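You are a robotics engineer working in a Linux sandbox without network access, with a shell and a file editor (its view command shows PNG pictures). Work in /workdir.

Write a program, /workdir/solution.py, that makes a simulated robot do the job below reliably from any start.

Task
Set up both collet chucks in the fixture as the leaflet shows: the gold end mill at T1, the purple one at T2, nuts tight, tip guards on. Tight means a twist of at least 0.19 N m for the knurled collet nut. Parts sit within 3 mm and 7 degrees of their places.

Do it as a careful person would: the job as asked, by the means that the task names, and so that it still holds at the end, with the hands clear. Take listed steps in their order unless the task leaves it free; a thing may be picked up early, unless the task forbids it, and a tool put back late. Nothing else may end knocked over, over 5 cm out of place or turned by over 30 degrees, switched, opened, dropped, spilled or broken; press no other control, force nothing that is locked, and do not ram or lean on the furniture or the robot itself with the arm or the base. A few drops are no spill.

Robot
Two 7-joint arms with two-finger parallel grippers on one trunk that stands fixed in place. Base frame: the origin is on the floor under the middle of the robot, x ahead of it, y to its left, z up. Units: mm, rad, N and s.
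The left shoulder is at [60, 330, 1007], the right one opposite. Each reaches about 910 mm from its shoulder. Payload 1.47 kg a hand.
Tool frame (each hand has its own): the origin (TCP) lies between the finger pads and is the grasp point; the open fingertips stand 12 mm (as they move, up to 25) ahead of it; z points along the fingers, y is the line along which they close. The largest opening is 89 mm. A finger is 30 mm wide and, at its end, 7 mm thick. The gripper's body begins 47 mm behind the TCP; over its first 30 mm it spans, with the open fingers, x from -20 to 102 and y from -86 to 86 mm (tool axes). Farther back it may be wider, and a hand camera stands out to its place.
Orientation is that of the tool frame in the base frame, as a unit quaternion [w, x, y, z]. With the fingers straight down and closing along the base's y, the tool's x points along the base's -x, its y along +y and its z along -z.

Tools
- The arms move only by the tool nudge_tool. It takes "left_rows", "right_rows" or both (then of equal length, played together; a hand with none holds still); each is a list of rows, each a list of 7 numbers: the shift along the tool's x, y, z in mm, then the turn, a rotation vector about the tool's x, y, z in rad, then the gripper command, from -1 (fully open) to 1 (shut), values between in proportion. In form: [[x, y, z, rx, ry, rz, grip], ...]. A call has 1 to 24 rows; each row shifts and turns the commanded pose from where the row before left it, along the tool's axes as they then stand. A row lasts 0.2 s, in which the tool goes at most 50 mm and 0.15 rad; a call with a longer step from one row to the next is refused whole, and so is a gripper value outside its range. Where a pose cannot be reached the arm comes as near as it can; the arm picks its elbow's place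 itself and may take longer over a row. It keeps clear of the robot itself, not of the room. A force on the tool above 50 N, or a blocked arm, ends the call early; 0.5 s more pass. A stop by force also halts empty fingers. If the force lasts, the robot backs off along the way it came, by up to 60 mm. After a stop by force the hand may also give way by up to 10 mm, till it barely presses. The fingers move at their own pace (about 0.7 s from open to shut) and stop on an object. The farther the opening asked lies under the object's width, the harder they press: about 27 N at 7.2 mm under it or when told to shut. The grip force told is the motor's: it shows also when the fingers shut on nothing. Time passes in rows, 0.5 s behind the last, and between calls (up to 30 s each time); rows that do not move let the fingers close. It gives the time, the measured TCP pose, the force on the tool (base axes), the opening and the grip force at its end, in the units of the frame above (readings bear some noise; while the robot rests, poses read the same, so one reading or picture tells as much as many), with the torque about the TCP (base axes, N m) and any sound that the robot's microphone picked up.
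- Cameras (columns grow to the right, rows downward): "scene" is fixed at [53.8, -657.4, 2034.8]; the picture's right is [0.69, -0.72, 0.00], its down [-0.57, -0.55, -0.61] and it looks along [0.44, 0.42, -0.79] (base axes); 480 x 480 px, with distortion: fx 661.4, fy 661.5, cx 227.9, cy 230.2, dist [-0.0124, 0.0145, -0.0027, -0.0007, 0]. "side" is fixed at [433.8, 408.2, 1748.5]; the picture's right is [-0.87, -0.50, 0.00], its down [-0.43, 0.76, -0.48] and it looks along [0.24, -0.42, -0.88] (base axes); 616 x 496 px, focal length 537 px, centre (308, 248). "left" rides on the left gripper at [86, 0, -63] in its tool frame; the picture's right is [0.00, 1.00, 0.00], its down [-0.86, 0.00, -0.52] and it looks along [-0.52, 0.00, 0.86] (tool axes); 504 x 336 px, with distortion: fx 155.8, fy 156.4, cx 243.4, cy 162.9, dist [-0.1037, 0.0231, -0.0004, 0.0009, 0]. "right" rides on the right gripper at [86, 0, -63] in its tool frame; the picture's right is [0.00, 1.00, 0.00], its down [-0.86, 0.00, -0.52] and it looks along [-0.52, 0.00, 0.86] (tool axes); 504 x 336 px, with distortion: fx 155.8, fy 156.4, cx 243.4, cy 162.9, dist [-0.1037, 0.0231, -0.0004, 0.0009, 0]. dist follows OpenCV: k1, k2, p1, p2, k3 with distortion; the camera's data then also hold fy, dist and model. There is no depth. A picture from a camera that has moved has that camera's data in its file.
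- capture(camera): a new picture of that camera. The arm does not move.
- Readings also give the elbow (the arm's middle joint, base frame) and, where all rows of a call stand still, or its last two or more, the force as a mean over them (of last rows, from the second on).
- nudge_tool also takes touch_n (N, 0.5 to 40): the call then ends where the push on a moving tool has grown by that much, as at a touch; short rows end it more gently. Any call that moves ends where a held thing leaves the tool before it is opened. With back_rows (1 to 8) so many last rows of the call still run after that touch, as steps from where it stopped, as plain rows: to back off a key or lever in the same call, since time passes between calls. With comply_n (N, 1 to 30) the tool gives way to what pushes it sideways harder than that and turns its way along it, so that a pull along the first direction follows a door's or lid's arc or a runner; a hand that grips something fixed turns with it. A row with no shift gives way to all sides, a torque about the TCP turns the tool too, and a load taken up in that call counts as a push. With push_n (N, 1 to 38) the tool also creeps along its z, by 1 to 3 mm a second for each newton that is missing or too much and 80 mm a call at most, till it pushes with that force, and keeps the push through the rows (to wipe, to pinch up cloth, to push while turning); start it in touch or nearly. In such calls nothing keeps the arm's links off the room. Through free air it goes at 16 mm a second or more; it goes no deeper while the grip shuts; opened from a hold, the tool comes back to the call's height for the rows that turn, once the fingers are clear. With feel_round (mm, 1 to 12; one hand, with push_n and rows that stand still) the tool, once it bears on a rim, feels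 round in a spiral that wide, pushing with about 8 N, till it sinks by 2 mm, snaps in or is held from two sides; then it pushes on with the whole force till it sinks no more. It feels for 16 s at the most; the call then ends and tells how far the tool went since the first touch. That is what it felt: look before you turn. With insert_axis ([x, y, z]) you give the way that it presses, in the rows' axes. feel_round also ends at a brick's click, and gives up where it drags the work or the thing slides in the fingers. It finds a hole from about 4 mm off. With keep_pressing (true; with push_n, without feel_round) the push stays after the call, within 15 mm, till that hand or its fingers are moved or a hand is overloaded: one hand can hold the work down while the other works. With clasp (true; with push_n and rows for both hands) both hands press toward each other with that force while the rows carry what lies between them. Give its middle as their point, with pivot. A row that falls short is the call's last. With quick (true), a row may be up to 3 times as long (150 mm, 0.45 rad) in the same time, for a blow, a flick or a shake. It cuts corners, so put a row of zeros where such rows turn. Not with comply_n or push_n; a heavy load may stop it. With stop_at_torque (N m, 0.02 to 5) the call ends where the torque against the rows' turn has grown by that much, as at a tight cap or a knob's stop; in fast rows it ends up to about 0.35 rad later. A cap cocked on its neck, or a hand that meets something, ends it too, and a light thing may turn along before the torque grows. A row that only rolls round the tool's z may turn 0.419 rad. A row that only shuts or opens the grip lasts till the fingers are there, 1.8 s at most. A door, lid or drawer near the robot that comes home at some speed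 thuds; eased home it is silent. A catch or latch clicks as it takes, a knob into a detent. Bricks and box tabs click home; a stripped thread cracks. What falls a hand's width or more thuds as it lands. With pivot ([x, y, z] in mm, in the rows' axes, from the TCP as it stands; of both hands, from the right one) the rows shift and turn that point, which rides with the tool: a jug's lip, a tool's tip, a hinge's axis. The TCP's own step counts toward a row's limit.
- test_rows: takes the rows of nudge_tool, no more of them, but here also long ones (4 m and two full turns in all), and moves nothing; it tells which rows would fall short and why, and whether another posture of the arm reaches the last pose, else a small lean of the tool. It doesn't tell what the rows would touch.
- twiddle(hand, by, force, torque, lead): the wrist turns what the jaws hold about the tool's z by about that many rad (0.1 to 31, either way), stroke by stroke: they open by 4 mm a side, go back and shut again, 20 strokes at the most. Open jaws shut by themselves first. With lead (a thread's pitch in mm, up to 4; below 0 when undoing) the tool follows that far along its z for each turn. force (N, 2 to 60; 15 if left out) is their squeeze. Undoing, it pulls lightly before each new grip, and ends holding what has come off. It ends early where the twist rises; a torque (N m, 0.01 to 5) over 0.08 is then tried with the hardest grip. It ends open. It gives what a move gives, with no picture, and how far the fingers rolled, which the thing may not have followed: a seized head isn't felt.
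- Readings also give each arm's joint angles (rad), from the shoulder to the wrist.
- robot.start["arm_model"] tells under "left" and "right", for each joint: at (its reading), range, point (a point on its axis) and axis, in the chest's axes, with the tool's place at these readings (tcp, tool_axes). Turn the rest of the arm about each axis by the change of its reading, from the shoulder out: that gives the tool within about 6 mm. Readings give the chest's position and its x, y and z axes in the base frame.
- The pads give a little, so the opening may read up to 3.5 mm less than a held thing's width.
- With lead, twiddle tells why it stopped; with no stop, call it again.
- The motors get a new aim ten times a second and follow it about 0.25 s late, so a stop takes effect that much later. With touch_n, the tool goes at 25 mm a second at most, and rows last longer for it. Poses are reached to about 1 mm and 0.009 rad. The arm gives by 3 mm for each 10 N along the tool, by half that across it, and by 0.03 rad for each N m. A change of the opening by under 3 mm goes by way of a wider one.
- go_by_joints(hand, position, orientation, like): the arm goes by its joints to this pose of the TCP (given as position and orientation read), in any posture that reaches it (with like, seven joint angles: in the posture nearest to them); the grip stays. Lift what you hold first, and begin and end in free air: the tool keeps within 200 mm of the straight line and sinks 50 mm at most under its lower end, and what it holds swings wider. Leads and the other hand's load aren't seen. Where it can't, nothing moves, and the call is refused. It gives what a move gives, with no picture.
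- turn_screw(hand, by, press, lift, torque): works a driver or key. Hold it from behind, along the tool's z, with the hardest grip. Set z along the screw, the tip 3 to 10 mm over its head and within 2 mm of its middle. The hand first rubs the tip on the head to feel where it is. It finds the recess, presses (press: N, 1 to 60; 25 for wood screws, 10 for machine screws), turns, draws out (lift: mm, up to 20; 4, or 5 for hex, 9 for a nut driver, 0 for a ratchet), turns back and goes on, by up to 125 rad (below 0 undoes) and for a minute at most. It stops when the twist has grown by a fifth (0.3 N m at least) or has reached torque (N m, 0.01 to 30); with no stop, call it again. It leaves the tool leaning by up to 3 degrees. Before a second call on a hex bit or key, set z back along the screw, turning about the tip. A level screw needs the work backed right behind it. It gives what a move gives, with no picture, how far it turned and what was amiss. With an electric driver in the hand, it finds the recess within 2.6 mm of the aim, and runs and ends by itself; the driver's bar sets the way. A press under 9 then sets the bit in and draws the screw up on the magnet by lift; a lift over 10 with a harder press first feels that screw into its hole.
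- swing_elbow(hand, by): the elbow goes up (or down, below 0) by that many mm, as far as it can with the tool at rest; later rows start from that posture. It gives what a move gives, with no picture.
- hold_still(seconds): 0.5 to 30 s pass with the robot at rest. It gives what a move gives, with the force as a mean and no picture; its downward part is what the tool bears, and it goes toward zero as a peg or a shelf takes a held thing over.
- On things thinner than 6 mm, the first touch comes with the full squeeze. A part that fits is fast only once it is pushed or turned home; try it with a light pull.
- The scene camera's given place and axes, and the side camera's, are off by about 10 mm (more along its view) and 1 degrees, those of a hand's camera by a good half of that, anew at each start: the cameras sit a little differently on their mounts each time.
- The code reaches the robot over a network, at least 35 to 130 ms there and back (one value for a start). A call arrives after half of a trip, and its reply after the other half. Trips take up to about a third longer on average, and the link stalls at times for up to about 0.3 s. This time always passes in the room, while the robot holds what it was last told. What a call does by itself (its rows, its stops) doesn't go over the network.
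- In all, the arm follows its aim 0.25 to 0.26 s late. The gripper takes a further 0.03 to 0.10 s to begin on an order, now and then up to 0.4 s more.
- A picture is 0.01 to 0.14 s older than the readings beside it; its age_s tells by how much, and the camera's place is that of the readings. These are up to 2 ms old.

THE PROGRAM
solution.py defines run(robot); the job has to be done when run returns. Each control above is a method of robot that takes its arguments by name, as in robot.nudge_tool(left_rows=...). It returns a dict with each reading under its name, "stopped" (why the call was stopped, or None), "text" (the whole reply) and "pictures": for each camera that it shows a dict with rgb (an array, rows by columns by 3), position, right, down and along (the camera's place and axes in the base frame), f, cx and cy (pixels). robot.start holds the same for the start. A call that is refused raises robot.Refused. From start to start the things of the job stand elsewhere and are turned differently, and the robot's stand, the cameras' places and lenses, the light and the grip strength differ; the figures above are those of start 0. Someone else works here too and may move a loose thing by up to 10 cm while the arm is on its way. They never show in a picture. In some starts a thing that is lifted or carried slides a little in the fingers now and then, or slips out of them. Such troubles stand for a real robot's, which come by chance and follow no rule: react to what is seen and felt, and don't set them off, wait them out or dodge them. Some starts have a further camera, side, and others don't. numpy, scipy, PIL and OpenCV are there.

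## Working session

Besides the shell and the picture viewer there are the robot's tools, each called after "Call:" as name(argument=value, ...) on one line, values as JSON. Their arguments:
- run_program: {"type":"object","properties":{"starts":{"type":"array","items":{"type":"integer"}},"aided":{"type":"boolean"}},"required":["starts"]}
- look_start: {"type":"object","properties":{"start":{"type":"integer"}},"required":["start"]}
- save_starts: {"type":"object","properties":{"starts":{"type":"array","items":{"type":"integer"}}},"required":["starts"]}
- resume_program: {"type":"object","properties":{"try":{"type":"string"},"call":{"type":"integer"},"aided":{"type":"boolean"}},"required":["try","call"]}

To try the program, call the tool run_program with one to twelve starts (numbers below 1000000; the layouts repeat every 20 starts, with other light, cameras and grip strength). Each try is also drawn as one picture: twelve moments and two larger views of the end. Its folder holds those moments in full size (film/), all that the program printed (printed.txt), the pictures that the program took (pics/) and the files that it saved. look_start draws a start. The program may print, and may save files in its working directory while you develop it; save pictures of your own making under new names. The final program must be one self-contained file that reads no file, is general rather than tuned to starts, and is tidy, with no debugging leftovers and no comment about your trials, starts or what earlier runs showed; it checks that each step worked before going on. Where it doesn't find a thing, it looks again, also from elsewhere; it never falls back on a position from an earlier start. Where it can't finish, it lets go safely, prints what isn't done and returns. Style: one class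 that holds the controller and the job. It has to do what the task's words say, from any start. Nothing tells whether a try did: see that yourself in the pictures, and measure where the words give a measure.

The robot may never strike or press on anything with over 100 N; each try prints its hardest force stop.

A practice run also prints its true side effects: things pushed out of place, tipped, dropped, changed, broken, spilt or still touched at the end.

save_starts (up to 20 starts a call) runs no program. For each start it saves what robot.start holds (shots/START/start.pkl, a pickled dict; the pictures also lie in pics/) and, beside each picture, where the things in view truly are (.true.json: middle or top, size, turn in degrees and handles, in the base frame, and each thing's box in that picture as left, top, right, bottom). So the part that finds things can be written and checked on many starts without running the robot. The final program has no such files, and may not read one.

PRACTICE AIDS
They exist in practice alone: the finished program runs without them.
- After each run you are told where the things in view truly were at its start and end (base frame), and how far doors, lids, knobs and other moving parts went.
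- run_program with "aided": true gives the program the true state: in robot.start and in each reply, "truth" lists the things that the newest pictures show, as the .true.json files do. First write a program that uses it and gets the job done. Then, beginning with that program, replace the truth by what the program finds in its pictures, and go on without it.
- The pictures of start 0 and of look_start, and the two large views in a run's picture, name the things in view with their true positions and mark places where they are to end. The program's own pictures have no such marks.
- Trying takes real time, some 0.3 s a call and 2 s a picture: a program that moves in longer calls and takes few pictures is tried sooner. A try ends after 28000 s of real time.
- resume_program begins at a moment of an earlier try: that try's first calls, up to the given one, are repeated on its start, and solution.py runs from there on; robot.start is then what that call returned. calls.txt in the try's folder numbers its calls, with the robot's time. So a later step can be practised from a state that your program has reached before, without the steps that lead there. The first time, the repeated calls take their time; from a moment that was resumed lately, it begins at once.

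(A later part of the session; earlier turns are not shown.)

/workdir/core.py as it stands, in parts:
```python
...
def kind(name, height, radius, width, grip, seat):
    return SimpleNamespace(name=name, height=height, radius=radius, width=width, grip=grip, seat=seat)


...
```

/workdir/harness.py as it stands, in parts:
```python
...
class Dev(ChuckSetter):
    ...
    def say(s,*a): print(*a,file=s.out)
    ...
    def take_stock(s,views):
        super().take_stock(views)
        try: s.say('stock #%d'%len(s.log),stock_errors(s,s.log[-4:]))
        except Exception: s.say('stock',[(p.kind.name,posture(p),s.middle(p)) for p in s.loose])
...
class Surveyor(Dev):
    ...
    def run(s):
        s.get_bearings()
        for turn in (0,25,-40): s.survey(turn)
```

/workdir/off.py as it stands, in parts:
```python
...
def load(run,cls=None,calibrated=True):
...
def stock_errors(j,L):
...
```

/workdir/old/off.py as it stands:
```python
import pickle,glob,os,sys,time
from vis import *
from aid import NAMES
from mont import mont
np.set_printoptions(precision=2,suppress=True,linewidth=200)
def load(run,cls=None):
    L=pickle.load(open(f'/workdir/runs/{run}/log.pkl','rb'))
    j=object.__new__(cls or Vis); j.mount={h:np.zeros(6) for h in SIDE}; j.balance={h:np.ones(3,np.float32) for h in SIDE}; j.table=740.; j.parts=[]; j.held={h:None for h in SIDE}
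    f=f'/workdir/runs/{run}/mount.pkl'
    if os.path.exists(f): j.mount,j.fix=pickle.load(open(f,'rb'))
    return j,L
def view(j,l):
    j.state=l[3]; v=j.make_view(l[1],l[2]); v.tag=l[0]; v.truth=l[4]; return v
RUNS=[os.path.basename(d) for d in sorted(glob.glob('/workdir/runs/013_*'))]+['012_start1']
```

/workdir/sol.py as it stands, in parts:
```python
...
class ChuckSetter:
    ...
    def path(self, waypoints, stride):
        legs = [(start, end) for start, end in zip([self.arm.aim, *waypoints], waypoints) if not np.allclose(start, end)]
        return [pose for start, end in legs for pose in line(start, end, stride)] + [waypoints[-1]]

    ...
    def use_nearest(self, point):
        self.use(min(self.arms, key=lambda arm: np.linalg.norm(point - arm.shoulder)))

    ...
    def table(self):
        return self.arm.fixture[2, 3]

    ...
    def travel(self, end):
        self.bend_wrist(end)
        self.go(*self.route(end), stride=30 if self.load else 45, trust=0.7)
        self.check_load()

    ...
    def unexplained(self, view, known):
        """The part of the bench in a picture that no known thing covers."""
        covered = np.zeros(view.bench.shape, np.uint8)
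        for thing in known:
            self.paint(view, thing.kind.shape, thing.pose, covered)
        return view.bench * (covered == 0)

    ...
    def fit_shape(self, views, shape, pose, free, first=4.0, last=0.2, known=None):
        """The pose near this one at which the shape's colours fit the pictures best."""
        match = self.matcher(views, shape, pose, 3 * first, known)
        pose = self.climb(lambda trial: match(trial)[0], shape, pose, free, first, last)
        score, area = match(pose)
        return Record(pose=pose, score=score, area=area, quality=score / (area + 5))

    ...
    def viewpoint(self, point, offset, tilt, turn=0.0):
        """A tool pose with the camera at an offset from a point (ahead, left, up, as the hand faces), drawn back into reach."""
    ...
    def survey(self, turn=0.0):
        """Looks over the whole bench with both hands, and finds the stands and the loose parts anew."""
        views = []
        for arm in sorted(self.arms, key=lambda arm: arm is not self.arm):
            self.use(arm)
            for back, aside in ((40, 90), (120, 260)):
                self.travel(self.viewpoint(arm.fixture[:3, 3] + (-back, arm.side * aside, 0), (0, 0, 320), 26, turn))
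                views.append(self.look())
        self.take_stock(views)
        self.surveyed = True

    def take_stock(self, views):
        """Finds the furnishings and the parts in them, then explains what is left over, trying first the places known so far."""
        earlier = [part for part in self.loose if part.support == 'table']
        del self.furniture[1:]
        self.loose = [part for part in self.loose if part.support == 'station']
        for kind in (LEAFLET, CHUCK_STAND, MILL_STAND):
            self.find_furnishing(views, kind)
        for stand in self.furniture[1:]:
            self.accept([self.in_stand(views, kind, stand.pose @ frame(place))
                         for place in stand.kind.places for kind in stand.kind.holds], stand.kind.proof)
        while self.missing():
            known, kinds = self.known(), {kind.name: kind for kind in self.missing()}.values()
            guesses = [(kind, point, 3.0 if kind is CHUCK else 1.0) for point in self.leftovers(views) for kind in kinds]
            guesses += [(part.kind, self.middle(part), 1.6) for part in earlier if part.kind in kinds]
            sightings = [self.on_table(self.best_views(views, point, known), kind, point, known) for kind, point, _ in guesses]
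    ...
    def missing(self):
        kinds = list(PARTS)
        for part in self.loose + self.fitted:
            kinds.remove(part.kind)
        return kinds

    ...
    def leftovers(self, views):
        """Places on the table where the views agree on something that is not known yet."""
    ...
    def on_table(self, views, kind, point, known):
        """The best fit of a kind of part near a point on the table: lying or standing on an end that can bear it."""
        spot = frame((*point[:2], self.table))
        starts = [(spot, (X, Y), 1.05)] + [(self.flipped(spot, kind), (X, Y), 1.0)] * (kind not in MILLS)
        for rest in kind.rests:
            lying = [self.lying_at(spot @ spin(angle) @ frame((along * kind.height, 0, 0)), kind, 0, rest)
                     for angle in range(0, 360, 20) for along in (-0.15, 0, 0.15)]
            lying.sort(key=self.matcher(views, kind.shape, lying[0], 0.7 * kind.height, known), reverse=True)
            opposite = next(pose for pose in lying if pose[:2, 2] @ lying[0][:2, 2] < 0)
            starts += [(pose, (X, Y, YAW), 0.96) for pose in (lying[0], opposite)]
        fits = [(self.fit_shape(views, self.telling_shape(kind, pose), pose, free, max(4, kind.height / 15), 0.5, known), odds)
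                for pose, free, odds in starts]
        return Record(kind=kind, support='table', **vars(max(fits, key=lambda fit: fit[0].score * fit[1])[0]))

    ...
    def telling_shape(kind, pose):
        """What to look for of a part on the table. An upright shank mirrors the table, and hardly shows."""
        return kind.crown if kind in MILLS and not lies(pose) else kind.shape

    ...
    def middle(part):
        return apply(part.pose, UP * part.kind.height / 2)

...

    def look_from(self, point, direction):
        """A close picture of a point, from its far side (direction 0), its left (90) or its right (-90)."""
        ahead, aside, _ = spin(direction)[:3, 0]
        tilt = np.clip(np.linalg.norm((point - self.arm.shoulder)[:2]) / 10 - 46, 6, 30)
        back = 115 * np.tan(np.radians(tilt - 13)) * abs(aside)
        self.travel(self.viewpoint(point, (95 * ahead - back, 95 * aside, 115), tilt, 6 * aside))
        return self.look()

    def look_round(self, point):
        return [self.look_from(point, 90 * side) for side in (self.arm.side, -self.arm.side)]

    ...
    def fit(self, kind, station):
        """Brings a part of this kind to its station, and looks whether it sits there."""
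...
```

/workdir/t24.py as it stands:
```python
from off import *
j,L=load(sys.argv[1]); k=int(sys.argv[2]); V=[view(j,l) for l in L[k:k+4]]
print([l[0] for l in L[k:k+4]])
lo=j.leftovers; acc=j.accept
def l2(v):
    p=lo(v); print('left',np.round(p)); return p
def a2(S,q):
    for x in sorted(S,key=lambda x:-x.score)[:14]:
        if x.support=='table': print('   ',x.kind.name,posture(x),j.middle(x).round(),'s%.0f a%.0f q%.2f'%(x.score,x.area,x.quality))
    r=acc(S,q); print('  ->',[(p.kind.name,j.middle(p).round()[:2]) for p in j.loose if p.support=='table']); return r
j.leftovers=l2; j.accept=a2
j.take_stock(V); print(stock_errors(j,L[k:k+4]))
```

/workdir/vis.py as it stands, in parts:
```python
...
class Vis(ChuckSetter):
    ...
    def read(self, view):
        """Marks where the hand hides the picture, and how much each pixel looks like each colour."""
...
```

```bash
cd /workdir; OMP_NUM_THREADS=1 python t24.py 039_start43 12 | grep -v " s0 a0" | cut -c1-200 | tail -22; ls runs/038_start49/film | tr '\n' ' '; python - <<'E'
import json,glob,os
for f in sorted(glob.glob('runs/038_start49/pics/*.json'))[44:58]: print(os.path.basename(f),json.load(open(f))['position'])
E
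```

```text
 [ 577. -184.  744.]
 [ 540. -288.  744.]
 [ 652. -249.  744.]]
    nut up [536. 289. 750.] s634 a975 q0.65
    nut inverted [586. 135. 750.] s396 a891 q0.44
    blue collet lying [535. 286. 752.] s306 a583 q0.52
    yellow collet lying [535. 288. 752.] s295 a582 q0.50
    blue collet lying [585. 134. 752.] s233 a481 q0.48
    yellow collet lying [585. 135. 752.] s223 a480 q0.46
    blue tip guard up [ 650. -251.  752.] s154 a212 q0.71
    yellow collet inverted [ 560. -229.  757.] s143 a379 q0.37
    blue collet up [ 560. -229.  757.] s143 a378 q0.37
    yellow tip guard up [ 538. -290.  752.] s138 a179 q0.75
    yellow collet up [ 575. -183.  757.] s96 a389 q0.25
    blue collet lying [ 572. -182.  752.] s28 a474 q0.06
    yellow collet up [ 540. -291.  757.] s20 a372 q0.05
    blue collet up [ 648. -253.  757.] s16 a375 q0.04
  -> [('nut', array([536., 289.])), ('nut', array([586., 135.])), ('blue tip guard', array([ 650., -251.])), ('yellow collet', array([ 560., -229.])), ('yellow tip guard', array([ 538., -290.]))]
left [[ 578. -183.  744.]]
    blue collet inverted [ 575. -183.  757.] s25 a392 q0.06
  -> [('nut', array([536., 289.])), ('nut', array([586., 135.])), ('blue tip guard', array([ 650., -251.])), ('yellow collet', array([ 560., -229.])), ('yellow tip guard', array([ 538., -290.]))]
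leafl 2/-0 chuck 4/-1 end m 1/0 c 1.3 q0.65 c 0.8 q0.65 pem 1.9 q0.71 gem 1.4 q0.92 n 1.5 q0.65 n!inverted 2.9 q0.44 btg 0.3 q0.71 yc!inverted 49.2 q0.37 ytg 1.2 q0.75 MISSING ['blue collet']
00_0s.png 01_28s.png 02_67s.png 03_92s.png 04_138s.png 05_173s.png 06_250s.png 07_311s.png 08_431s.png 09_540s.png 10_708s.png 11_772s.png 204_right.json [663.8, -34.3, 990.9]
206_right.json [604.9, -303.2, 872.3]
208_right.json [557.7, -117.4, 875.2]
211_right.json [625.3, -226.0, 932.6]
214_right.json [625.4, -224.2, 914.5]
217_right.json [624.4, -223.3, 877.3]
225_right.json [727.5, -92.5, 1000.5]
227_right.json [645.7, 68.5, 1001.6]
232_right.json [682.2, -141.6, 1060.7]
234_right.json [603.9, -313.6, 1060.0]
238_left.json [681.4, 33.1, 1059.2]
240_left.json [602.6, 206.2, 1056.7]
245_left.json [681.8, 34.2, 1060.5]
247_left.json [601.5, 203.3, 1059.4]
```

```bash
cd /workdir; python - <<'E'
s=open('sol.py').read()
def rep(old,new):
    global s
    assert s.count(old)==1,(s.count(old),old); s=s.replace(old,new)
rep('''        """Looks over the whole bench with both hands, and finds the stands and the loose parts anew."""
''','''        """Looks over the whole bench with both hands, and finds the stands and the loose parts anew.

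        With the hands turned for a second opinion, or if a part is missing, it also looks closer at all that is on the table.
        """
''')
rep('''        self.take_stock(views)
        self.surveyed = True
''','''        self.take_stock(views)
        if turn or self.missing():
            self.take_stock(views + self.closer_views(views))
        self.surveyed = True

    def closer_views(self, views):
        """Pictures from two sides of each place on the table where the views show a part, or something unexplained."""
        points = [self.middle(part) for part in self.loose if part.support == 'table'] + self.leftovers(views)
        closer, visited = [], []
        for point in sorted(points, key=lambda point: -self.arm.side * point[1]):
            if all(np.linalg.norm(point - other) > 50 for other in visited):
                visited.append(point)
                with suppress(*self.troubles):
                    self.use_nearest(point)
                    closer += self.look_round(point, 180)
        return closer
''')
rep('''    def look_from(self, point, direction):
        """A close picture of a point, from its far side (direction 0), its left (90) or its right (-90)."""''',
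'''    def look_from(self, point, direction, height=115):
        """A close picture of a point, from its far side (direction 0), its left (90) or its right (-90)."""''')
rep('''        back = 115 * np.tan(np.radians(tilt - 13)) * abs(aside)
        self.travel(self.viewpoint(point, (95 * ahead - back, 95 * aside, 115), tilt, 6 * aside))''',
'''        back = height * np.tan(np.radians(tilt - 13)) * abs(aside)
        self.travel(self.viewpoint(point, (95 * ahead - back, 95 * aside, height), tilt, 6 * aside))''')
rep('''    def look_round(self, point):
        return [self.look_from(point, 90 * side) for side''','''    def look_round(self, point, height=115):
        return [self.look_from(point, 90 * side, height) for side''')
rep('''        return Record(kind=kind, support='table', **vars(max(fits, key=lambda fit: fit[0].score * fit[1])[0]))''',
'''        for found, odds in fits:
            found.score *= odds
        return Record(kind=kind, support='table', **vars(max((found for found, _ in fits), key=lambda found: found.score)))''')
open('sol.py','w').write(s)
h=open('harness.py').read()
h=h.replace("stock_errors(s,s.log[-4:])","stock_errors(s,s.log[-len(views):])").replace("s.say('stock #%d'%len(s.log),","s.say('stock #%d/%d'%(len(s.log),len(views)),")
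h=h.replace("for turn in (0,25,-40): s.survey(turn)","for turn in (0,25): s.survey(turn)")
open('harness.py','w').write(h)
E
grep -n -B3 -A6 "fits = \[(self.fit_shape(views, self.telling" sol.py
```

```text
839-            lying.sort(key=self.matcher(views, kind.shape, lying[0], 0.7 * kind.height, known), reverse=True)
840-            opposite = next(pose for pose in lying if pose[:2, 2] @ lying[0][:2, 2] < 0)
841-            starts += [(pose, (X, Y, YAW), 0.96) for pose in (lying[0], opposite)]
842:        fits = [(self.fit_shape(views, self.telling_shape(kind, pose), pose, free, max(4, kind.height / 15), 0.5, known), odds)
843-                for pose, free, odds in starts]
844-        for found, odds in fits:
845-            found.score *= odds
846-        return Record(kind=kind, support='table', **vars(max((found for found, _ in fits), key=lambda found: found.score)))
847-
848-    @staticmethod
```

```bash
cd /workdir; python - <<'E'
s=open('sol.py').read()
a=s.index("        fits = [(self.fit_shape(views, self.telling_shape"); b=s.index("    @staticmethod\n    def telling_shape")
s=s[:a]+'''        fits = []
        for pose, free, odds in starts:
            fits.append(self.fit_shape(views, self.telling_shape(kind, pose), pose, free, max(4, kind.height / 15), 0.5, known))
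            fits[-1].score *= odds
        return Record(kind=kind, support='table', **vars(max(fits, key=lambda found: found.score)))

'''+s[b:]
open('sol.py','w').write(s)
E
```

```text
(no output)
```

Call:
run_program(starts=[43,104,106,108,110,112,115,117], aided=true)

```text
start 43: the program ran to its end; ended at 125 s after 84 calls; force stops 0; side effects: none; picture: runs/040_start43/film.png
truly, at the start (base frame, mm): collet chuck middle [730.0, 251.0, 807.0], turned -51.0 degrees; yellow ringed collet middle [576.0, -183.0, 758.0], turned 74.0 degrees; gold coated end mill middle [719.0, -214.0, 779.0], turned 101.0 degrees; yellow tip guard middle [538.0, -289.0, 752.0], turned 67.0 degrees; collet chuck middle [695.0, 169.0, 807.0], turned -9.0 degrees; blue ringed collet middle [560.0, -229.0, 758.0], turned 82.0 degrees; purple coated end mill middle [730.0, -269.0, 782.0], turned 141.0 degrees; blue tip guard middle [650.0, -251.0, 752.0], turned 67.0 degrees; knurled collet nut middle [583.0, 134.0, 751.0], turned 118.0 degrees; knurled collet nut middle [535.0, 288.0, 751.0], turned 71.0 degrees; chuck stand middle [712.0, 210.0, 777.0], turned -113.0 degrees
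truly, at the end (base frame, mm): collet chuck middle [730.0, 251.0, 807.0], turned -51.0 degrees; yellow ringed collet middle [576.0, -183.0, 758.0], turned 74.0 degrees; gold coated end mill middle [719.0, -214.0, 779.0], turned 101.0 degrees; yellow tip guard middle [538.0, -289.0, 752.0], turned 67.0 degrees; collet chuck middle [695.0, 169.0, 807.0], turned -9.0 degrees; blue ringed collet middle [560.0, -229.0, 758.0], turned 82.0 degrees; purple coated end mill middle [730.0, -269.0, 782.0], turned 141.0 degrees; blue tip guard middle [650.0, -251.0, 752.0], turned 67.0 degrees; knurled collet nut middle [583.0, 134.0, 751.0], turned 118.0 degrees; knurled collet nut middle [535.0, 288.0, 751.0], turned 71.0 degrees; end mill stand middle [724.0, -242.0, 755.0], turned -79.0 degrees; chuck stand middle [712.0, 210.0, 777.0], turned -113.0 degrees

start 104: the program ran to its end; ended at 133 s after 90 calls; force stops 0; side effects: none; picture: runs/040_start104/film.png
truly, at the start (base frame, mm): collet chuck middle [650.0, 251.0, 807.0], turned -19.0 degrees; yellow ringed collet middle [653.0, -302.0, 758.0], turned 107.0 degrees; gold coated end mill middle [740.0, -349.0, 779.0], turned 112.0 degrees; yellow tip guard middle [587.0, -200.0, 752.0], turned 72.0 degrees; collet chuck middle [664.0, 162.0, 807.0], turned 23.0 degrees; blue ringed collet middle [656.0, -365.0, 758.0], turned 101.0 degrees; purple coated end mill middle [761.0, -401.0, 782.0], turned 152.0 degrees; blue tip guard middle [673.0, -236.0, 752.0], turned 117.0 degrees; knurled collet nut middle [525.0, 109.0, 751.0], turned 85.0 degrees; knurled collet nut middle [547.0, 281.0, 751.0], turned 66.0 degrees
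truly, at the end (base frame, mm): collet chuck middle [650.0, 251.0, 807.0], turned -19.0 degrees; yellow ringed collet middle [653.0, -302.0, 758.0], turned 107.0 degrees; gold coated end mill middle [740.0, -349.0, 779.0], turned 112.0 degrees; yellow tip guard middle [587.0, -200.0, 752.0], turned 72.0 degrees; collet chuck middle [664.0, 162.0, 807.0], turned 23.0 degrees; blue ringed collet middle [656.0, -365.0, 758.0], turned 101.0 degrees; purple coated end mill middle [761.0, -401.0, 782.0], turned 152.0 degrees; blue tip guard middle [673.0, -236.0, 752.0], turned 117.0 degrees; knurled collet nut middle [525.0, 109.0, 751.0], turned 85.0 degrees; knurled collet nut middle [547.0, 281.0, 751.0], turned 66.0 degrees; end mill stand middle [750.0, -375.0, 755.0], turned -68.0 degrees; chuck stand middle [657.0, 206.0, 777.0], turned -81.0 degrees

start 106: the program ran to its end; ended at 129 s after 89 calls; force stops 0; side effects: none; picture: runs/040_start106/film.png
truly, at the start (base frame, mm): collet chuck middle [680.0, 240.0, 807.0], turned -18.0 degrees; yellow ringed collet middle [592.0, -176.0, 758.0], turned 104.0 degrees; gold coated end mill middle [721.0, -279.0, 779.0], turned 126.0 degrees; yellow tip guard middle [620.0, -313.0, 752.0], turned 128.0 degrees; collet chuck middle [695.0, 151.0, 807.0], turned 24.0 degrees; blue ringed collet middle [701.0, -409.0, 758.0], turned 85.0 degrees; purple coated end mill middle [754.0, -324.0, 782.0], turned 166.0 degrees; blue tip guard middle [585.0, -410.0, 752.0], turned 81.0 degrees; knurled collet nut middle [551.0, 39.0, 751.0], turned 94.0 degrees; knurled collet nut middle [571.0, 308.0, 751.0], turned 99.0 degrees; chuck stand middle [687.0, 195.0, 777.0], turned -80.0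 degrees
truly, at the end (base frame, mm): collet chuck middle [680.0, 240.0, 807.0], turned -18.0 degrees; yellow ringed collet middle [592.0, -176.0, 758.0], turned 104.0 degrees; gold coated end mill middle [721.0, -279.0, 779.0], turned 126.0 degrees; yellow tip guard middle [620.0, -313.0, 752.0], turned 128.0 degrees; collet chuck middle [695.0, 151.0, 807.0], turned 24.0 degrees; blue ringed collet middle [701.0, -409.0, 758.0], turned 85.0 degrees; purple coated end mill middle [754.0, -324.0, 782.0], turned 166.0 degrees; blue tip guard middle [585.0, -410.0, 752.0], turned 81.0 degrees; knurled collet nut middle [551.0, 39.0, 751.0], turned 94.0 degrees; knurled collet nut middle [571.0, 308.0, 751.0], turned 99.0 degrees; end mill stand middle [738.0, -301.0, 755.0], turned -54.0 degrees; chuck stand middle [687.0, 195.0, 777.0], turned -80.0 degrees

start 108: the program ran to its end; ended at 139 s after 89 calls; force stops 0; side effects: none; picture: runs/040_start108/film.png
truly, at the start (base frame, mm): collet chuck middle [698.0, 234.0, 807.0], turned -11.0 degrees; yellow ringed collet middle [584.0, -164.0, 758.0], turned 88.0 degrees; gold coated end mill middle [770.0, -310.0, 779.0], turned 72.0 degrees; yellow tip guard middle [622.0, -254.0, 752.0], turned 108.0 degrees; collet chuck middle [724.0, 147.0, 807.0], turned 31.0 degrees; blue ringed collet middle [682.0, -386.0, 758.0], turned 116.0 degrees; purple coated end mill middle [753.0, -363.0, 782.0], turned 112.0 degrees; blue tip guard middle [520.0, -327.0, 752.0], turned 123.0 degrees; knurled collet nut middle [544.0, 166.0, 751.0], turned 124.0 degrees; knurled collet nut middle [545.0, 269.0, 751.0], turned 68.0 degrees
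truly, at the end (base frame, mm): collet chuck middle [698.0, 234.0, 807.0], turned -11.0 degrees; yellow ringed collet middle [584.0, -164.0, 758.0], turned 88.0 degrees; gold coated end mill middle [770.0, -310.0, 779.0], turned 72.0 degrees; yellow tip guard middle [622.0, -254.0, 752.0], turned 108.0 degrees; collet chuck middle [724.0, 147.0, 807.0], turned 31.0 degrees; blue ringed collet middle [682.0, -386.0, 758.0], turned 116.0 degrees; purple coated end mill middle [753.0, -363.0, 782.0], turned 112.0 degrees; blue tip guard middle [520.0, -327.0, 752.0], turned 123.0 degrees; knurled collet nut middle [544.0, 166.0, 751.0], turned 124.0 degrees; knurled collet nut middle [545.0, 269.0, 751.0], turned 68.0 degrees; end mill stand middle [762.0, -336.0, 755.0], turned -108.0 degrees; chuck stand middle [711.0, 190.0, 777.0], turned -73.0 degrees; collet chuck leaflet middle [943.0, -13.0, 873.0], turned -103.0 degrees

start 110: the program ran to its end; ended at 147 s after 97 calls; force stops 0; side effects: none; picture: runs/040_start110/film.png
truly, at the start (base frame, mm): collet chuck middle [674.0, 300.0, 807.0], turned 0.0 degrees; yellow ringed collet middle [640.0, -202.0, 758.0], turned 75.0 degrees; gold coated end mill middle [734.0, -326.0, 779.0], turned 112.0 degrees; yellow tip guard middle [538.0, -319.0, 752.0], turned 98.0 degrees; collet chuck middle [716.0, 220.0, 807.0], turned 42.0 degrees; blue ringed collet middle [639.0, -405.0, 758.0], turned 61.0 degrees; purple coated end mill middle [755.0, -378.0, 782.0], turned 152.0 degrees; blue tip guard middle [517.0, -251.0, 752.0], turned 100.0 degrees; knurled collet nut middle [577.0, 98.0, 751.0], turned 122.0 degrees; knurled collet nut middle [577.0, 203.0, 751.0],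 turned 67.0 degrees; chuck stand middle [695.0, 260.0, 777.0], turned -62.0 degrees
truly, at the end (base frame, mm): collet chuck middle [674.0, 300.0, 807.0], turned 0.0 degrees; yellow ringed collet middle [640.0, -202.0, 758.0], turned 75.0 degrees; gold coated end mill middle [734.0, -326.0, 779.0], turned 112.0 degrees; yellow tip guard middle [538.0, -319.0, 752.0], turned 98.0 degrees; collet chuck middle [716.0, 220.0, 807.0], turned 42.0 degrees; blue ringed collet middle [639.0, -405.0, 758.0], turned 61.0 degrees; purple coated end mill middle [755.0, -378.0, 782.0], turned 152.0 degrees; blue tip guard middle [517.0, -251.0, 752.0], turned 100.0 degrees; knurled collet nut middle [577.0, 98.0, 751.0], turned 122.0 degrees; knurled collet nut middle [577.0, 203.0, 751.0], turned 67.0 degrees; end mill stand middle [744.0, -352.0, 755.0], turned -68.0 degrees; chuck stand middle [695.0, 260.0, 777.0], turned -62.0 degrees; collet chuck leaflet middle [883.0, -2.0, 873.0], turned -91.0 degrees
truly, parts that move: brown carton right wall turns from 90 (shut) to 0 (open) degrees: 2 at the start, 2 to 2 on the way, 2 at the end; brown carton right bottom flap turns from 90 (shut) to 0 (open) degrees: -0 at the start, -0 to -0 on the way, -0 at the end; brown carton right top flap turns from 90 (shut) to 0 (open) degrees: -0 at the start, -0 to -0 on the way, -0 at the end

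start 112: the program ran to its end; ended at 127 s after 88 calls; force stops 0; side effects: none; picture: runs/040_start112/film.png
truly, at the start (base frame, mm): collet chuck middle [683.0, 282.0, 807.0], turned -5.0 degrees; yellow ringed collet middle [545.0, -166.0, 758.0], turned 75.0 degrees; gold coated end mill middle [750.0, -254.0, 779.0], turned 122.0 degrees; yellow tip guard middle [590.0, -239.0, 752.0], turned 90.0 degrees; collet chuck middle [718.0, 199.0, 807.0], turned 37.0 degrees; blue ringed collet middle [645.0, -247.0, 758.0], turned 65.0 degrees; purple coated end mill middle [780.0, -301.0, 782.0], turned 162.0 degrees; blue tip guard middle [581.0, -374.0, 752.0], turned 98.0 degrees; knurled collet nut middle [581.0, 192.0, 751.0], turned 92.0 degrees; knurled collet nut middle [533.0, 124.0, 751.0], turned 105.0 degrees; chuck stand middle [700.0, 240.0, 777.0], turned -67.0 degrees
truly, at the end (base frame, mm): collet chuck middle [683.0, 282.0, 807.0], turned -5.0 degrees; yellow ringed collet middle [545.0, -166.0, 758.0], turned 75.0 degrees; gold coated end mill middle [750.0, -254.0, 779.0], turned 122.0 degrees; yellow tip guard middle [590.0, -239.0, 752.0], turned 90.0 degrees; collet chuck middle [718.0, 199.0, 807.0], turned 37.0 degrees; blue ringed collet middle [645.0, -247.0, 758.0], turned 65.0 degrees; purple coated end mill middle [780.0, -301.0, 782.0], turned 162.0 degrees; blue tip guard middle [581.0, -374.0, 752.0], turned 98.0 degrees; knurled collet nut middle [581.0, 192.0, 751.0], turned 92.0 degrees; knurled collet nut middle [533.0, 124.0, 751.0], turned 105.0 degrees; end mill stand middle [765.0, -278.0, 755.0], turned -58.0 degrees; chuck stand middle [700.0, 240.0, 777.0], turned -67.0 degrees

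start 115: the program ran to its end; ended at 133 s after 90 calls; force stops 0; side effects: none; picture: runs/040_start115/film.png
truly, at the start (base frame, mm): collet chuck middle [702.0, 326.0, 807.0], turned -28.0 degrees; yellow ringed collet middle [566.0, -199.0, 758.0], turned 102.0 degrees; gold coated end mill middle [766.0, -236.0, 779.0], turned 104.0 degrees; yellow tip guard middle [635.0, -214.0, 752.0], turned 63.0 degrees; collet chuck middle [702.0, 236.0, 807.0], turned 14.0 degrees; blue ringed collet middle [733.0, -366.0, 758.0], turned 75.0 degrees; purple coated end mill middle [780.0, -291.0, 782.0], turned 144.0 degrees; blue tip guard middle [641.0, -283.0, 752.0], turned 119.0 degrees; knurled collet nut middle [564.0, 110.0, 751.0], turned 104.0 degrees; knurled collet nut middle [703.0, 128.0, 751.0], turned 112.0 degrees; chuck stand middle [702.0, 281.0, 777.0], turned -90.0 degrees
truly, at the end (base frame, mm): collet chuck middle [702.0, 326.0, 807.0], turned -28.0 degrees; yellow ringed collet middle [566.0, -199.0, 758.0], turned 102.0 degrees; gold coated end mill middle [766.0, -236.0, 779.0], turned 104.0 degrees; yellow tip guard middle [635.0, -214.0, 752.0], turned 63.0 degrees; collet chuck middle [702.0, 236.0, 807.0], turned 14.0 degrees; blue ringed collet middle [733.0, -366.0, 758.0], turned 75.0 degrees; purple coated end mill middle [780.0, -291.0, 782.0], turned 144.0 degrees; blue tip guard middle [641.0, -283.0, 752.0], turned 119.0 degrees; knurled collet nut middle [564.0, 110.0, 751.0], turned 104.0 degrees; knurled collet nut middle [703.0, 128.0, 751.0], turned 112.0 degrees; end mill stand middle [773.0, -263.0, 755.0], turned -76.0 degrees; chuck stand middle [702.0, 281.0, 777.0], turned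 -90.0 degrees; collet chuck leaflet middle [949.0, 56.0, 873.0], turned -87.0 degrees

start 117: the program ran to its end; ended at 127 s after 88 calls; force stops 0; side effects: none; picture: runs/040_start117/film.png
truly, at the start (base frame, mm): collet chuck middle [749.0, 283.0, 807.0], turned -47.0 degrees; yellow ringed collet middle [720.0, -263.0, 758.0], turned 126.0 degrees; gold coated end mill middle [731.0, -368.0, 779.0], turned 85.0 degrees; yellow tip guard middle [648.0, -293.0, 752.0], turned 72.0 degrees; collet chuck middle [720.0, 198.0, 807.0], turned -5.0 degrees; blue ringed collet middle [518.0, -267.0, 758.0], turned 74.0 degrees; purple coated end mill middle [727.0, -424.0, 782.0], turned 125.0 degrees; blue tip guard middle [671.0, -248.0, 752.0], turned 124.0 degrees; knurled collet nut middle [543.0, 157.0, 751.0], turned 55.0 degrees; knurled collet nut middle [543.0, 238.0, 751.0], turned 107.0 degrees
truly, at the end (base frame, mm): collet chuck middle [749.0, 283.0, 807.0], turned -47.0 degrees; yellow ringed collet middle [720.0, -263.0, 758.0], turned 126.0 degrees; gold coated end mill middle [731.0, -368.0, 779.0], turned 85.0 degrees; yellow tip guard middle [648.0, -293.0, 752.0], turned 72.0 degrees; collet chuck middle [720.0, 198.0, 807.0], turned -5.0 degrees; blue ringed collet middle [518.0, -267.0, 758.0], turned 74.0 degrees; purple coated end mill middle [727.0, -424.0, 782.0], turned 125.0 degrees; blue tip guard middle [671.0, -248.0, 752.0], turned 124.0 degrees; knurled collet nut middle [543.0, 157.0, 751.0], turned 55.0 degrees; knurled collet nut middle [543.0, 238.0, 751.0], turned 107.0 degrees; end mill stand middle [729.0, -396.0, 755.0], turned -95.0 degrees; chuck stand middle [734.0, 241.0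, 777.0], turned -109.0 degrees; collet chuck leaflet middle [1008.0, -127.0, 873.0], turned -90.0 degrees
```

```bash
cd /workdir; cat runs/040_*/dev.txt | grep -v "touch\|rims" | cut -c1-230 | head -150
```

```text
stock #16/4 leafl 3/-0 chuck 3/1 end m 5/1 c 1.6 q0.64 c 0.5 q0.67 gem 0.7 q0.89 pem 1.2 q0.57 n 1.0 q0.66 n 0.8 q0.67 btg 0.8 q0.76 bc 0.7 q0.36 ytg 1.0 q0.77 yc 1.7 q0.37
stock #20/4 leafl 4/-0 chuck 4/-0 end m 2/0 c 0.8 q0.66 c 0.7 q0.64 gem 0.7 q0.90 pem 1.5 q0.51 n 1.1 q0.73 n 0.9 q0.70 btg 0.8 q0.75 yc 1.7 q0.39 bc 0.7 q0.29 ytg 1.6 q0.71
stock #32/16 leafl 4/-0 chuck 3/-0 end m 5/1 c 0.6 q0.65 c 0.5 q0.63 gem 0.7 q1.05 pem 1.3 q0.51 n 0.7 q0.71 n 1.1 q0.71 yc 1.1 q0.50 bc 1.1 q0.58 btg 0.8 q0.79 ytg 0.9 q0.81
END t 132.9 calls 90 pics 32 cpu 32
stock #16/4 leafl 4/-0 chuck 5/-2 end m 2/-1 c 0.6 q0.70 c 0.6 q0.71 pem 1.0 q0.53 gem 0.8 q0.78 n 0.5 q0.53 n 0.8 q0.49 btg 0.3 q0.61 ytg 1.1 q0.57 bc 0.7 q0.25 yc 0.9 q0.29
stock #20/4 leafl 3/-0 chuck 6/-2 end m 3/-1 c 0.7 q0.71 c 0.6 q0.70 gem 1.0 q0.78 pem 1.0 q0.45 n 1.4 q0.54 n 0.8 q0.44 btg 0.8 q0.59 yc 0.6 q0.29 bc 1.4 q0.17 ytg 1.2 q0.63
stock #32/16 leafl 3/-0 chuck 5/-1 end m 2/-0 c 0.5 q0.71 c 0.5 q0.71 pem 0.9 q0.70 gem 1.1 q1.02 n 1.2 q0.59 n 0.9 q0.59 bc 1.4 q0.42 btg 0.8 q0.74 ytg 1.3 q0.85 yc 0.7 q0.33
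END t 128.9 calls 89 pics 32 cpu 35
stock #16/4 leafl 3/-0 chuck 4/-2 end m 2/-0 c 1.1 q0.68 c 1.2 q0.70 gem 1.1 q0.78 pem 0.7 q0.38 n 1.5 q0.68 n 0.9 q0.48 btg 1.0 q0.66 bc 1.6 q0.30 ytg 1.5 q0.73 yc 1.4 q0.22
stock #20/4 leafl 4/-0 chuck 5/-2 end m 2/0 c 1.1 q0.66 c 1.3 q0.67 gem 0.9 q0.81 pem 1.8 q0.37 n 0.8 q0.68 n 1.2 q0.70 btg 0.1 q0.59 ytg 1.1 q0.75 bc 0.6 q0.21 yc 0.5 q0.24
stock #32/16 leafl 4/-0 chuck 4/0 end m 3/1 c 1.1 q0.66 c 1.2 q0.67 pem 0.8 q0.76 gem 1.2 q0.81 n 1.3 q0.67 n 1.8 q0.56 yc 0.7 q0.42 bc 0.9 q0.42 btg 0.5 q0.70 ytg 0.4 q0.87
END t 138.4 calls 89 pics 32 cpu 31
stock #16/4 leafl 3/0 chuck 3/-0 end m 2/-0 c 1.1 q0.65 c 1.5 q0.66 pem 1.6 q0.70 gem 0.5 q0.95 n 1.0 q0.58 n 0.9 q0.60 btg 1.2 q0.72 yc 0.9 q0.39 ytg 0.4 q0.82 bc 0.8 q0.34
stock #20/4 leafl 2/0 chuck 4/-1 end m 2/-1 c 0.8 q0.66 c 1.3 q0.66 pem 1.0 q0.72 gem 0.7 q0.95 n 1.3 q0.62 n 1.0 q0.63 btg 1.1 q0.71 yc 1.4 q0.41 ytg 0.4 q0.80 bc 1.0 q0.24
stock #36/20 leafl 2/0 chuck 3/-2 end m 2/0 c 0.9 q0.66 c 1.3 q0.66 pem 1.1 q0.72 gem 0.5 q0.94 n 1.3 q0.64 n 1.7 q0.51 btg 0.6 q0.76 bc 1.0 q0.39 yc 0.5 q0.38 ytg 0.4 q0.83
END t 147.2 calls 97 pics 36 cpu 40
stock #16/4 leafl 3/-0 chuck 3/-2 end m 1/-1 c 0.9 q0.71 c 0.7 q0.69 gem 0.8 q0.86 pem 0.9 q0.56 n 1.2 q0.58 n 1.3 q0.51 btg 0.5 q0.69 bc 1.0 q0.45 ytg 0.6 q0.70 yc 0.8 q0.28
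stock #20/4 leafl 3/-0 chuck 6/-1 end m 1/-1 c 0.7 q0.68 c 0.8 q0.69 gem 0.6 q0.85 pem 1.2 q0.51 n 1.1 q0.60 n 1.4 q0.62 bc 0.6 q0.44 btg 0.7 q0.67 ytg 0.5 q0.71 yc 0.6 q0.24
stock #32/16 leafl 3/-0 chuck 4/-0 end m 2/-0 c 0.7 q0.68 c 0.8 q0.69 gem 0.7 q0.85 pem 1.0 q0.51 n 1.7 q0.69 n!inverted 1.4 q0.41 bc 0.8 q0.54 btg 0.9 q0.74 ytg 0.4 q0.87 yc 0.7 q0.41
END t 127.2 calls 88 pics 32 cpu 29
stock #16/4 leafl 3/-0 chuck 4/0 end m 2/1 c 1.1 q0.66 c 0.9 q0.62 gem 1.1 q0.91 pem 1.5 q0.62 n 2.1 q0.63 n 1.3 q0.57 btg 0.4 q0.71 bc 0.9 q0.33 ytg 0.5 q0.79 yc 0.7 q0.34
stock #20/4 leafl 2/-0 chuck 5/-1 end m 0/-0 c 1.1 q0.70 c 0.8 q0.66 gem 1.0 q0.91 pem 1.6 q0.62 n 1.6 q0.62 n 1.3 q0.58 btg 0.4 q0.71 bc 0.9 q0.33 yc 0.5 q0.35 ytg 0.9 q0.77
stock #32/16 leafl 2/-0 chuck 3/-1 end m 2/0 c 0.6 q0.57 c 1.3 q0.70 pem 1.4 q0.85 gem 1.4 q1.03 n 2.3 q0.69 n 1.7 q0.69 bc 1.2 q0.41 btg 0.9 q0.82 ytg 1.6 q0.82 yc 1.1 q0.41
END t 132.6 calls 90 pics 32 cpu 35
stock #16/4 leafl 3/-0 chuck 4/-2 end m 2/-0 c 0.8 q0.69 c 0.7 q0.66 gem 0.5 q0.88 pem 1.8 q0.50 n 1.6 q0.69 n!inverted 2.1 q0.47 btg 0.2 q0.73 yc 0.9 q0.32 ytg 0.7 q0.76 bc 1.4 q0.35
stock #20/4 leafl 4/-0 chuck 5/-0 end m 2/0 c 0.8 q0.71 c 0.9 q0.69 gem 0.6 q0.88 pem 2.5 q0.49 n 1.6 q0.65 n 1.4 q0.57 btg 0.4 q0.72 yc 1.0 q0.34 ytg 0.9 q0.78 bc 1.8 q0.33
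stock #32/16 leafl 3/-0 chuck 5/-1 end m 1/-0 c 0.8 q0.71 c 0.9 q0.69 pem 1.5 q0.77 gem 1.2 q1.05 n 0.9 q0.66 n 0.9 q0.58 yc 1.1 q0.37 btg 1.1 q0.78 bc 1.7 q0.37 ytg 1.3 q0.79
END t 126.8 calls 88 pics 32 cpu 29
stock #16/4 leafl 1/-0 chuck 4/0 end m 1/0 c 0.9 q0.65 c 1.2 q0.64 pem 2.0 q0.69 gem 1.4 q0.93 n 1.1 q0.64 n!inverted 2.3 q0.46 btg 0.1 q0.68 ytg 0.8 q0.72 bc 0.5 q0.34 yc 0.6 q0.23
stock #20/4 leafl 3/-0 chuck 3/-0 end m 1/0 c 0.8 q0.62 c 1.1 q0.61 pem 1.7 q0.68 gem 1.2 q0.94 n 1.2 q0.60 n!inverted 1.9 q0.47 btg 0.8 q0.74 bc 0.7 q0.35 ytg 1.0 q0.65 yc 1.0 q0.23
stock #30/14 leafl 2/-0 chuck 4/-1 end m 2/-1 c 0.8 q0.62 c 1.2 q0.61 pem 1.7 q0.68 gem 0.9 q0.93 n 1.0 q0.62 n 0.7 q0.63 bc 1.3 q0.50 btg 1.2 q0.76 yc 1.4 q0.43 ytg 1.4 q0.77
END t 125.2 calls 84 pics 30 cpu 27
```

```bash
cd /workdir; awk 'length>130' sol.py | wc -l; OMP_NUM_THREADS=1 python -c "import sol"; wc -l sol.py; diff old/sol_038.py sol.py
```

```text
0
1357 sol.py
733c733,736
<         """Looks over the whole bench with both hands, and finds the stands and the loose parts anew."""
---
>         """Looks over the whole bench with both hands, and finds the stands and the loose parts anew.
> 
>         With the hands turned for a second opinion, or if a part is missing, it also looks closer at all that is on the table.
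>         """
740a744,745
>         if turn or self.missing():
>             self.take_stock(views + self.closer_views(views))
742a748,759
>     def closer_views(self, views):
>         """Pictures from two sides of each place on the table where the views show a part, or something unexplained."""
>         points = [self.middle(part) for part in self.loose if part.support == 'table'] + self.leftovers(views)
>         closer, visited = [], []
>         for point in sorted(points, key=lambda point: -self.arm.side * point[1]):
>             if all(np.linalg.norm(point - other) > 50 for other in visited):
>                 visited.append(point)
>                 with suppress(*self.troubles):
>                     self.use_nearest(point)
>                     closer += self.look_round(point, 180)
>         return closer
> 
825,827c842,846
<         fits = [(self.fit_shape(views, self.telling_shape(kind, pose), pose, free, max(4, kind.height / 15), 0.5, known), odds)
<                 for pose, free, odds in starts]
<         return Record(kind=kind, support='table', **vars(max(fits, key=lambda fit: fit[0].score * fit[1])[0]))
---
>         fits = []
>         for pose, free, odds in starts:
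>             fits.append(self.fit_shape(views, self.telling_shape(kind, pose), pose, free, max(4, kind.height / 15), 0.5, known))
>             fits[-1].score *= odds
>         return Record(kind=kind, support='table', **vars(max(fits, key=lambda found: found.score)))
867c886
<     def look_from(self, point, direction):
---
>     def look_from(self, point, direction, height=115):
871,872c890,891
<         back = 115 * np.tan(np.radians(tilt - 13)) * abs(aside)
<         self.travel(self.viewpoint(point, (95 * ahead - back, 95 * aside, 115), tilt, 6 * aside))
---
>         back = height * np.tan(np.radians(tilt - 13)) * abs(aside)
>         self.travel(self.viewpoint(point, (95 * ahead - back, 95 * aside, height), tilt, 6 * aside))
875,876c894,895
<     def look_round(self, point):
<         return [self.look_from(point, 90 * side) for side in (self.arm.side, -self.arm.side)]
---
>     def look_round(self, point, height=115):
>         return [self.look_from(point, 90 * side, height) for side in (self.arm.side, -self.arm.side)]
```

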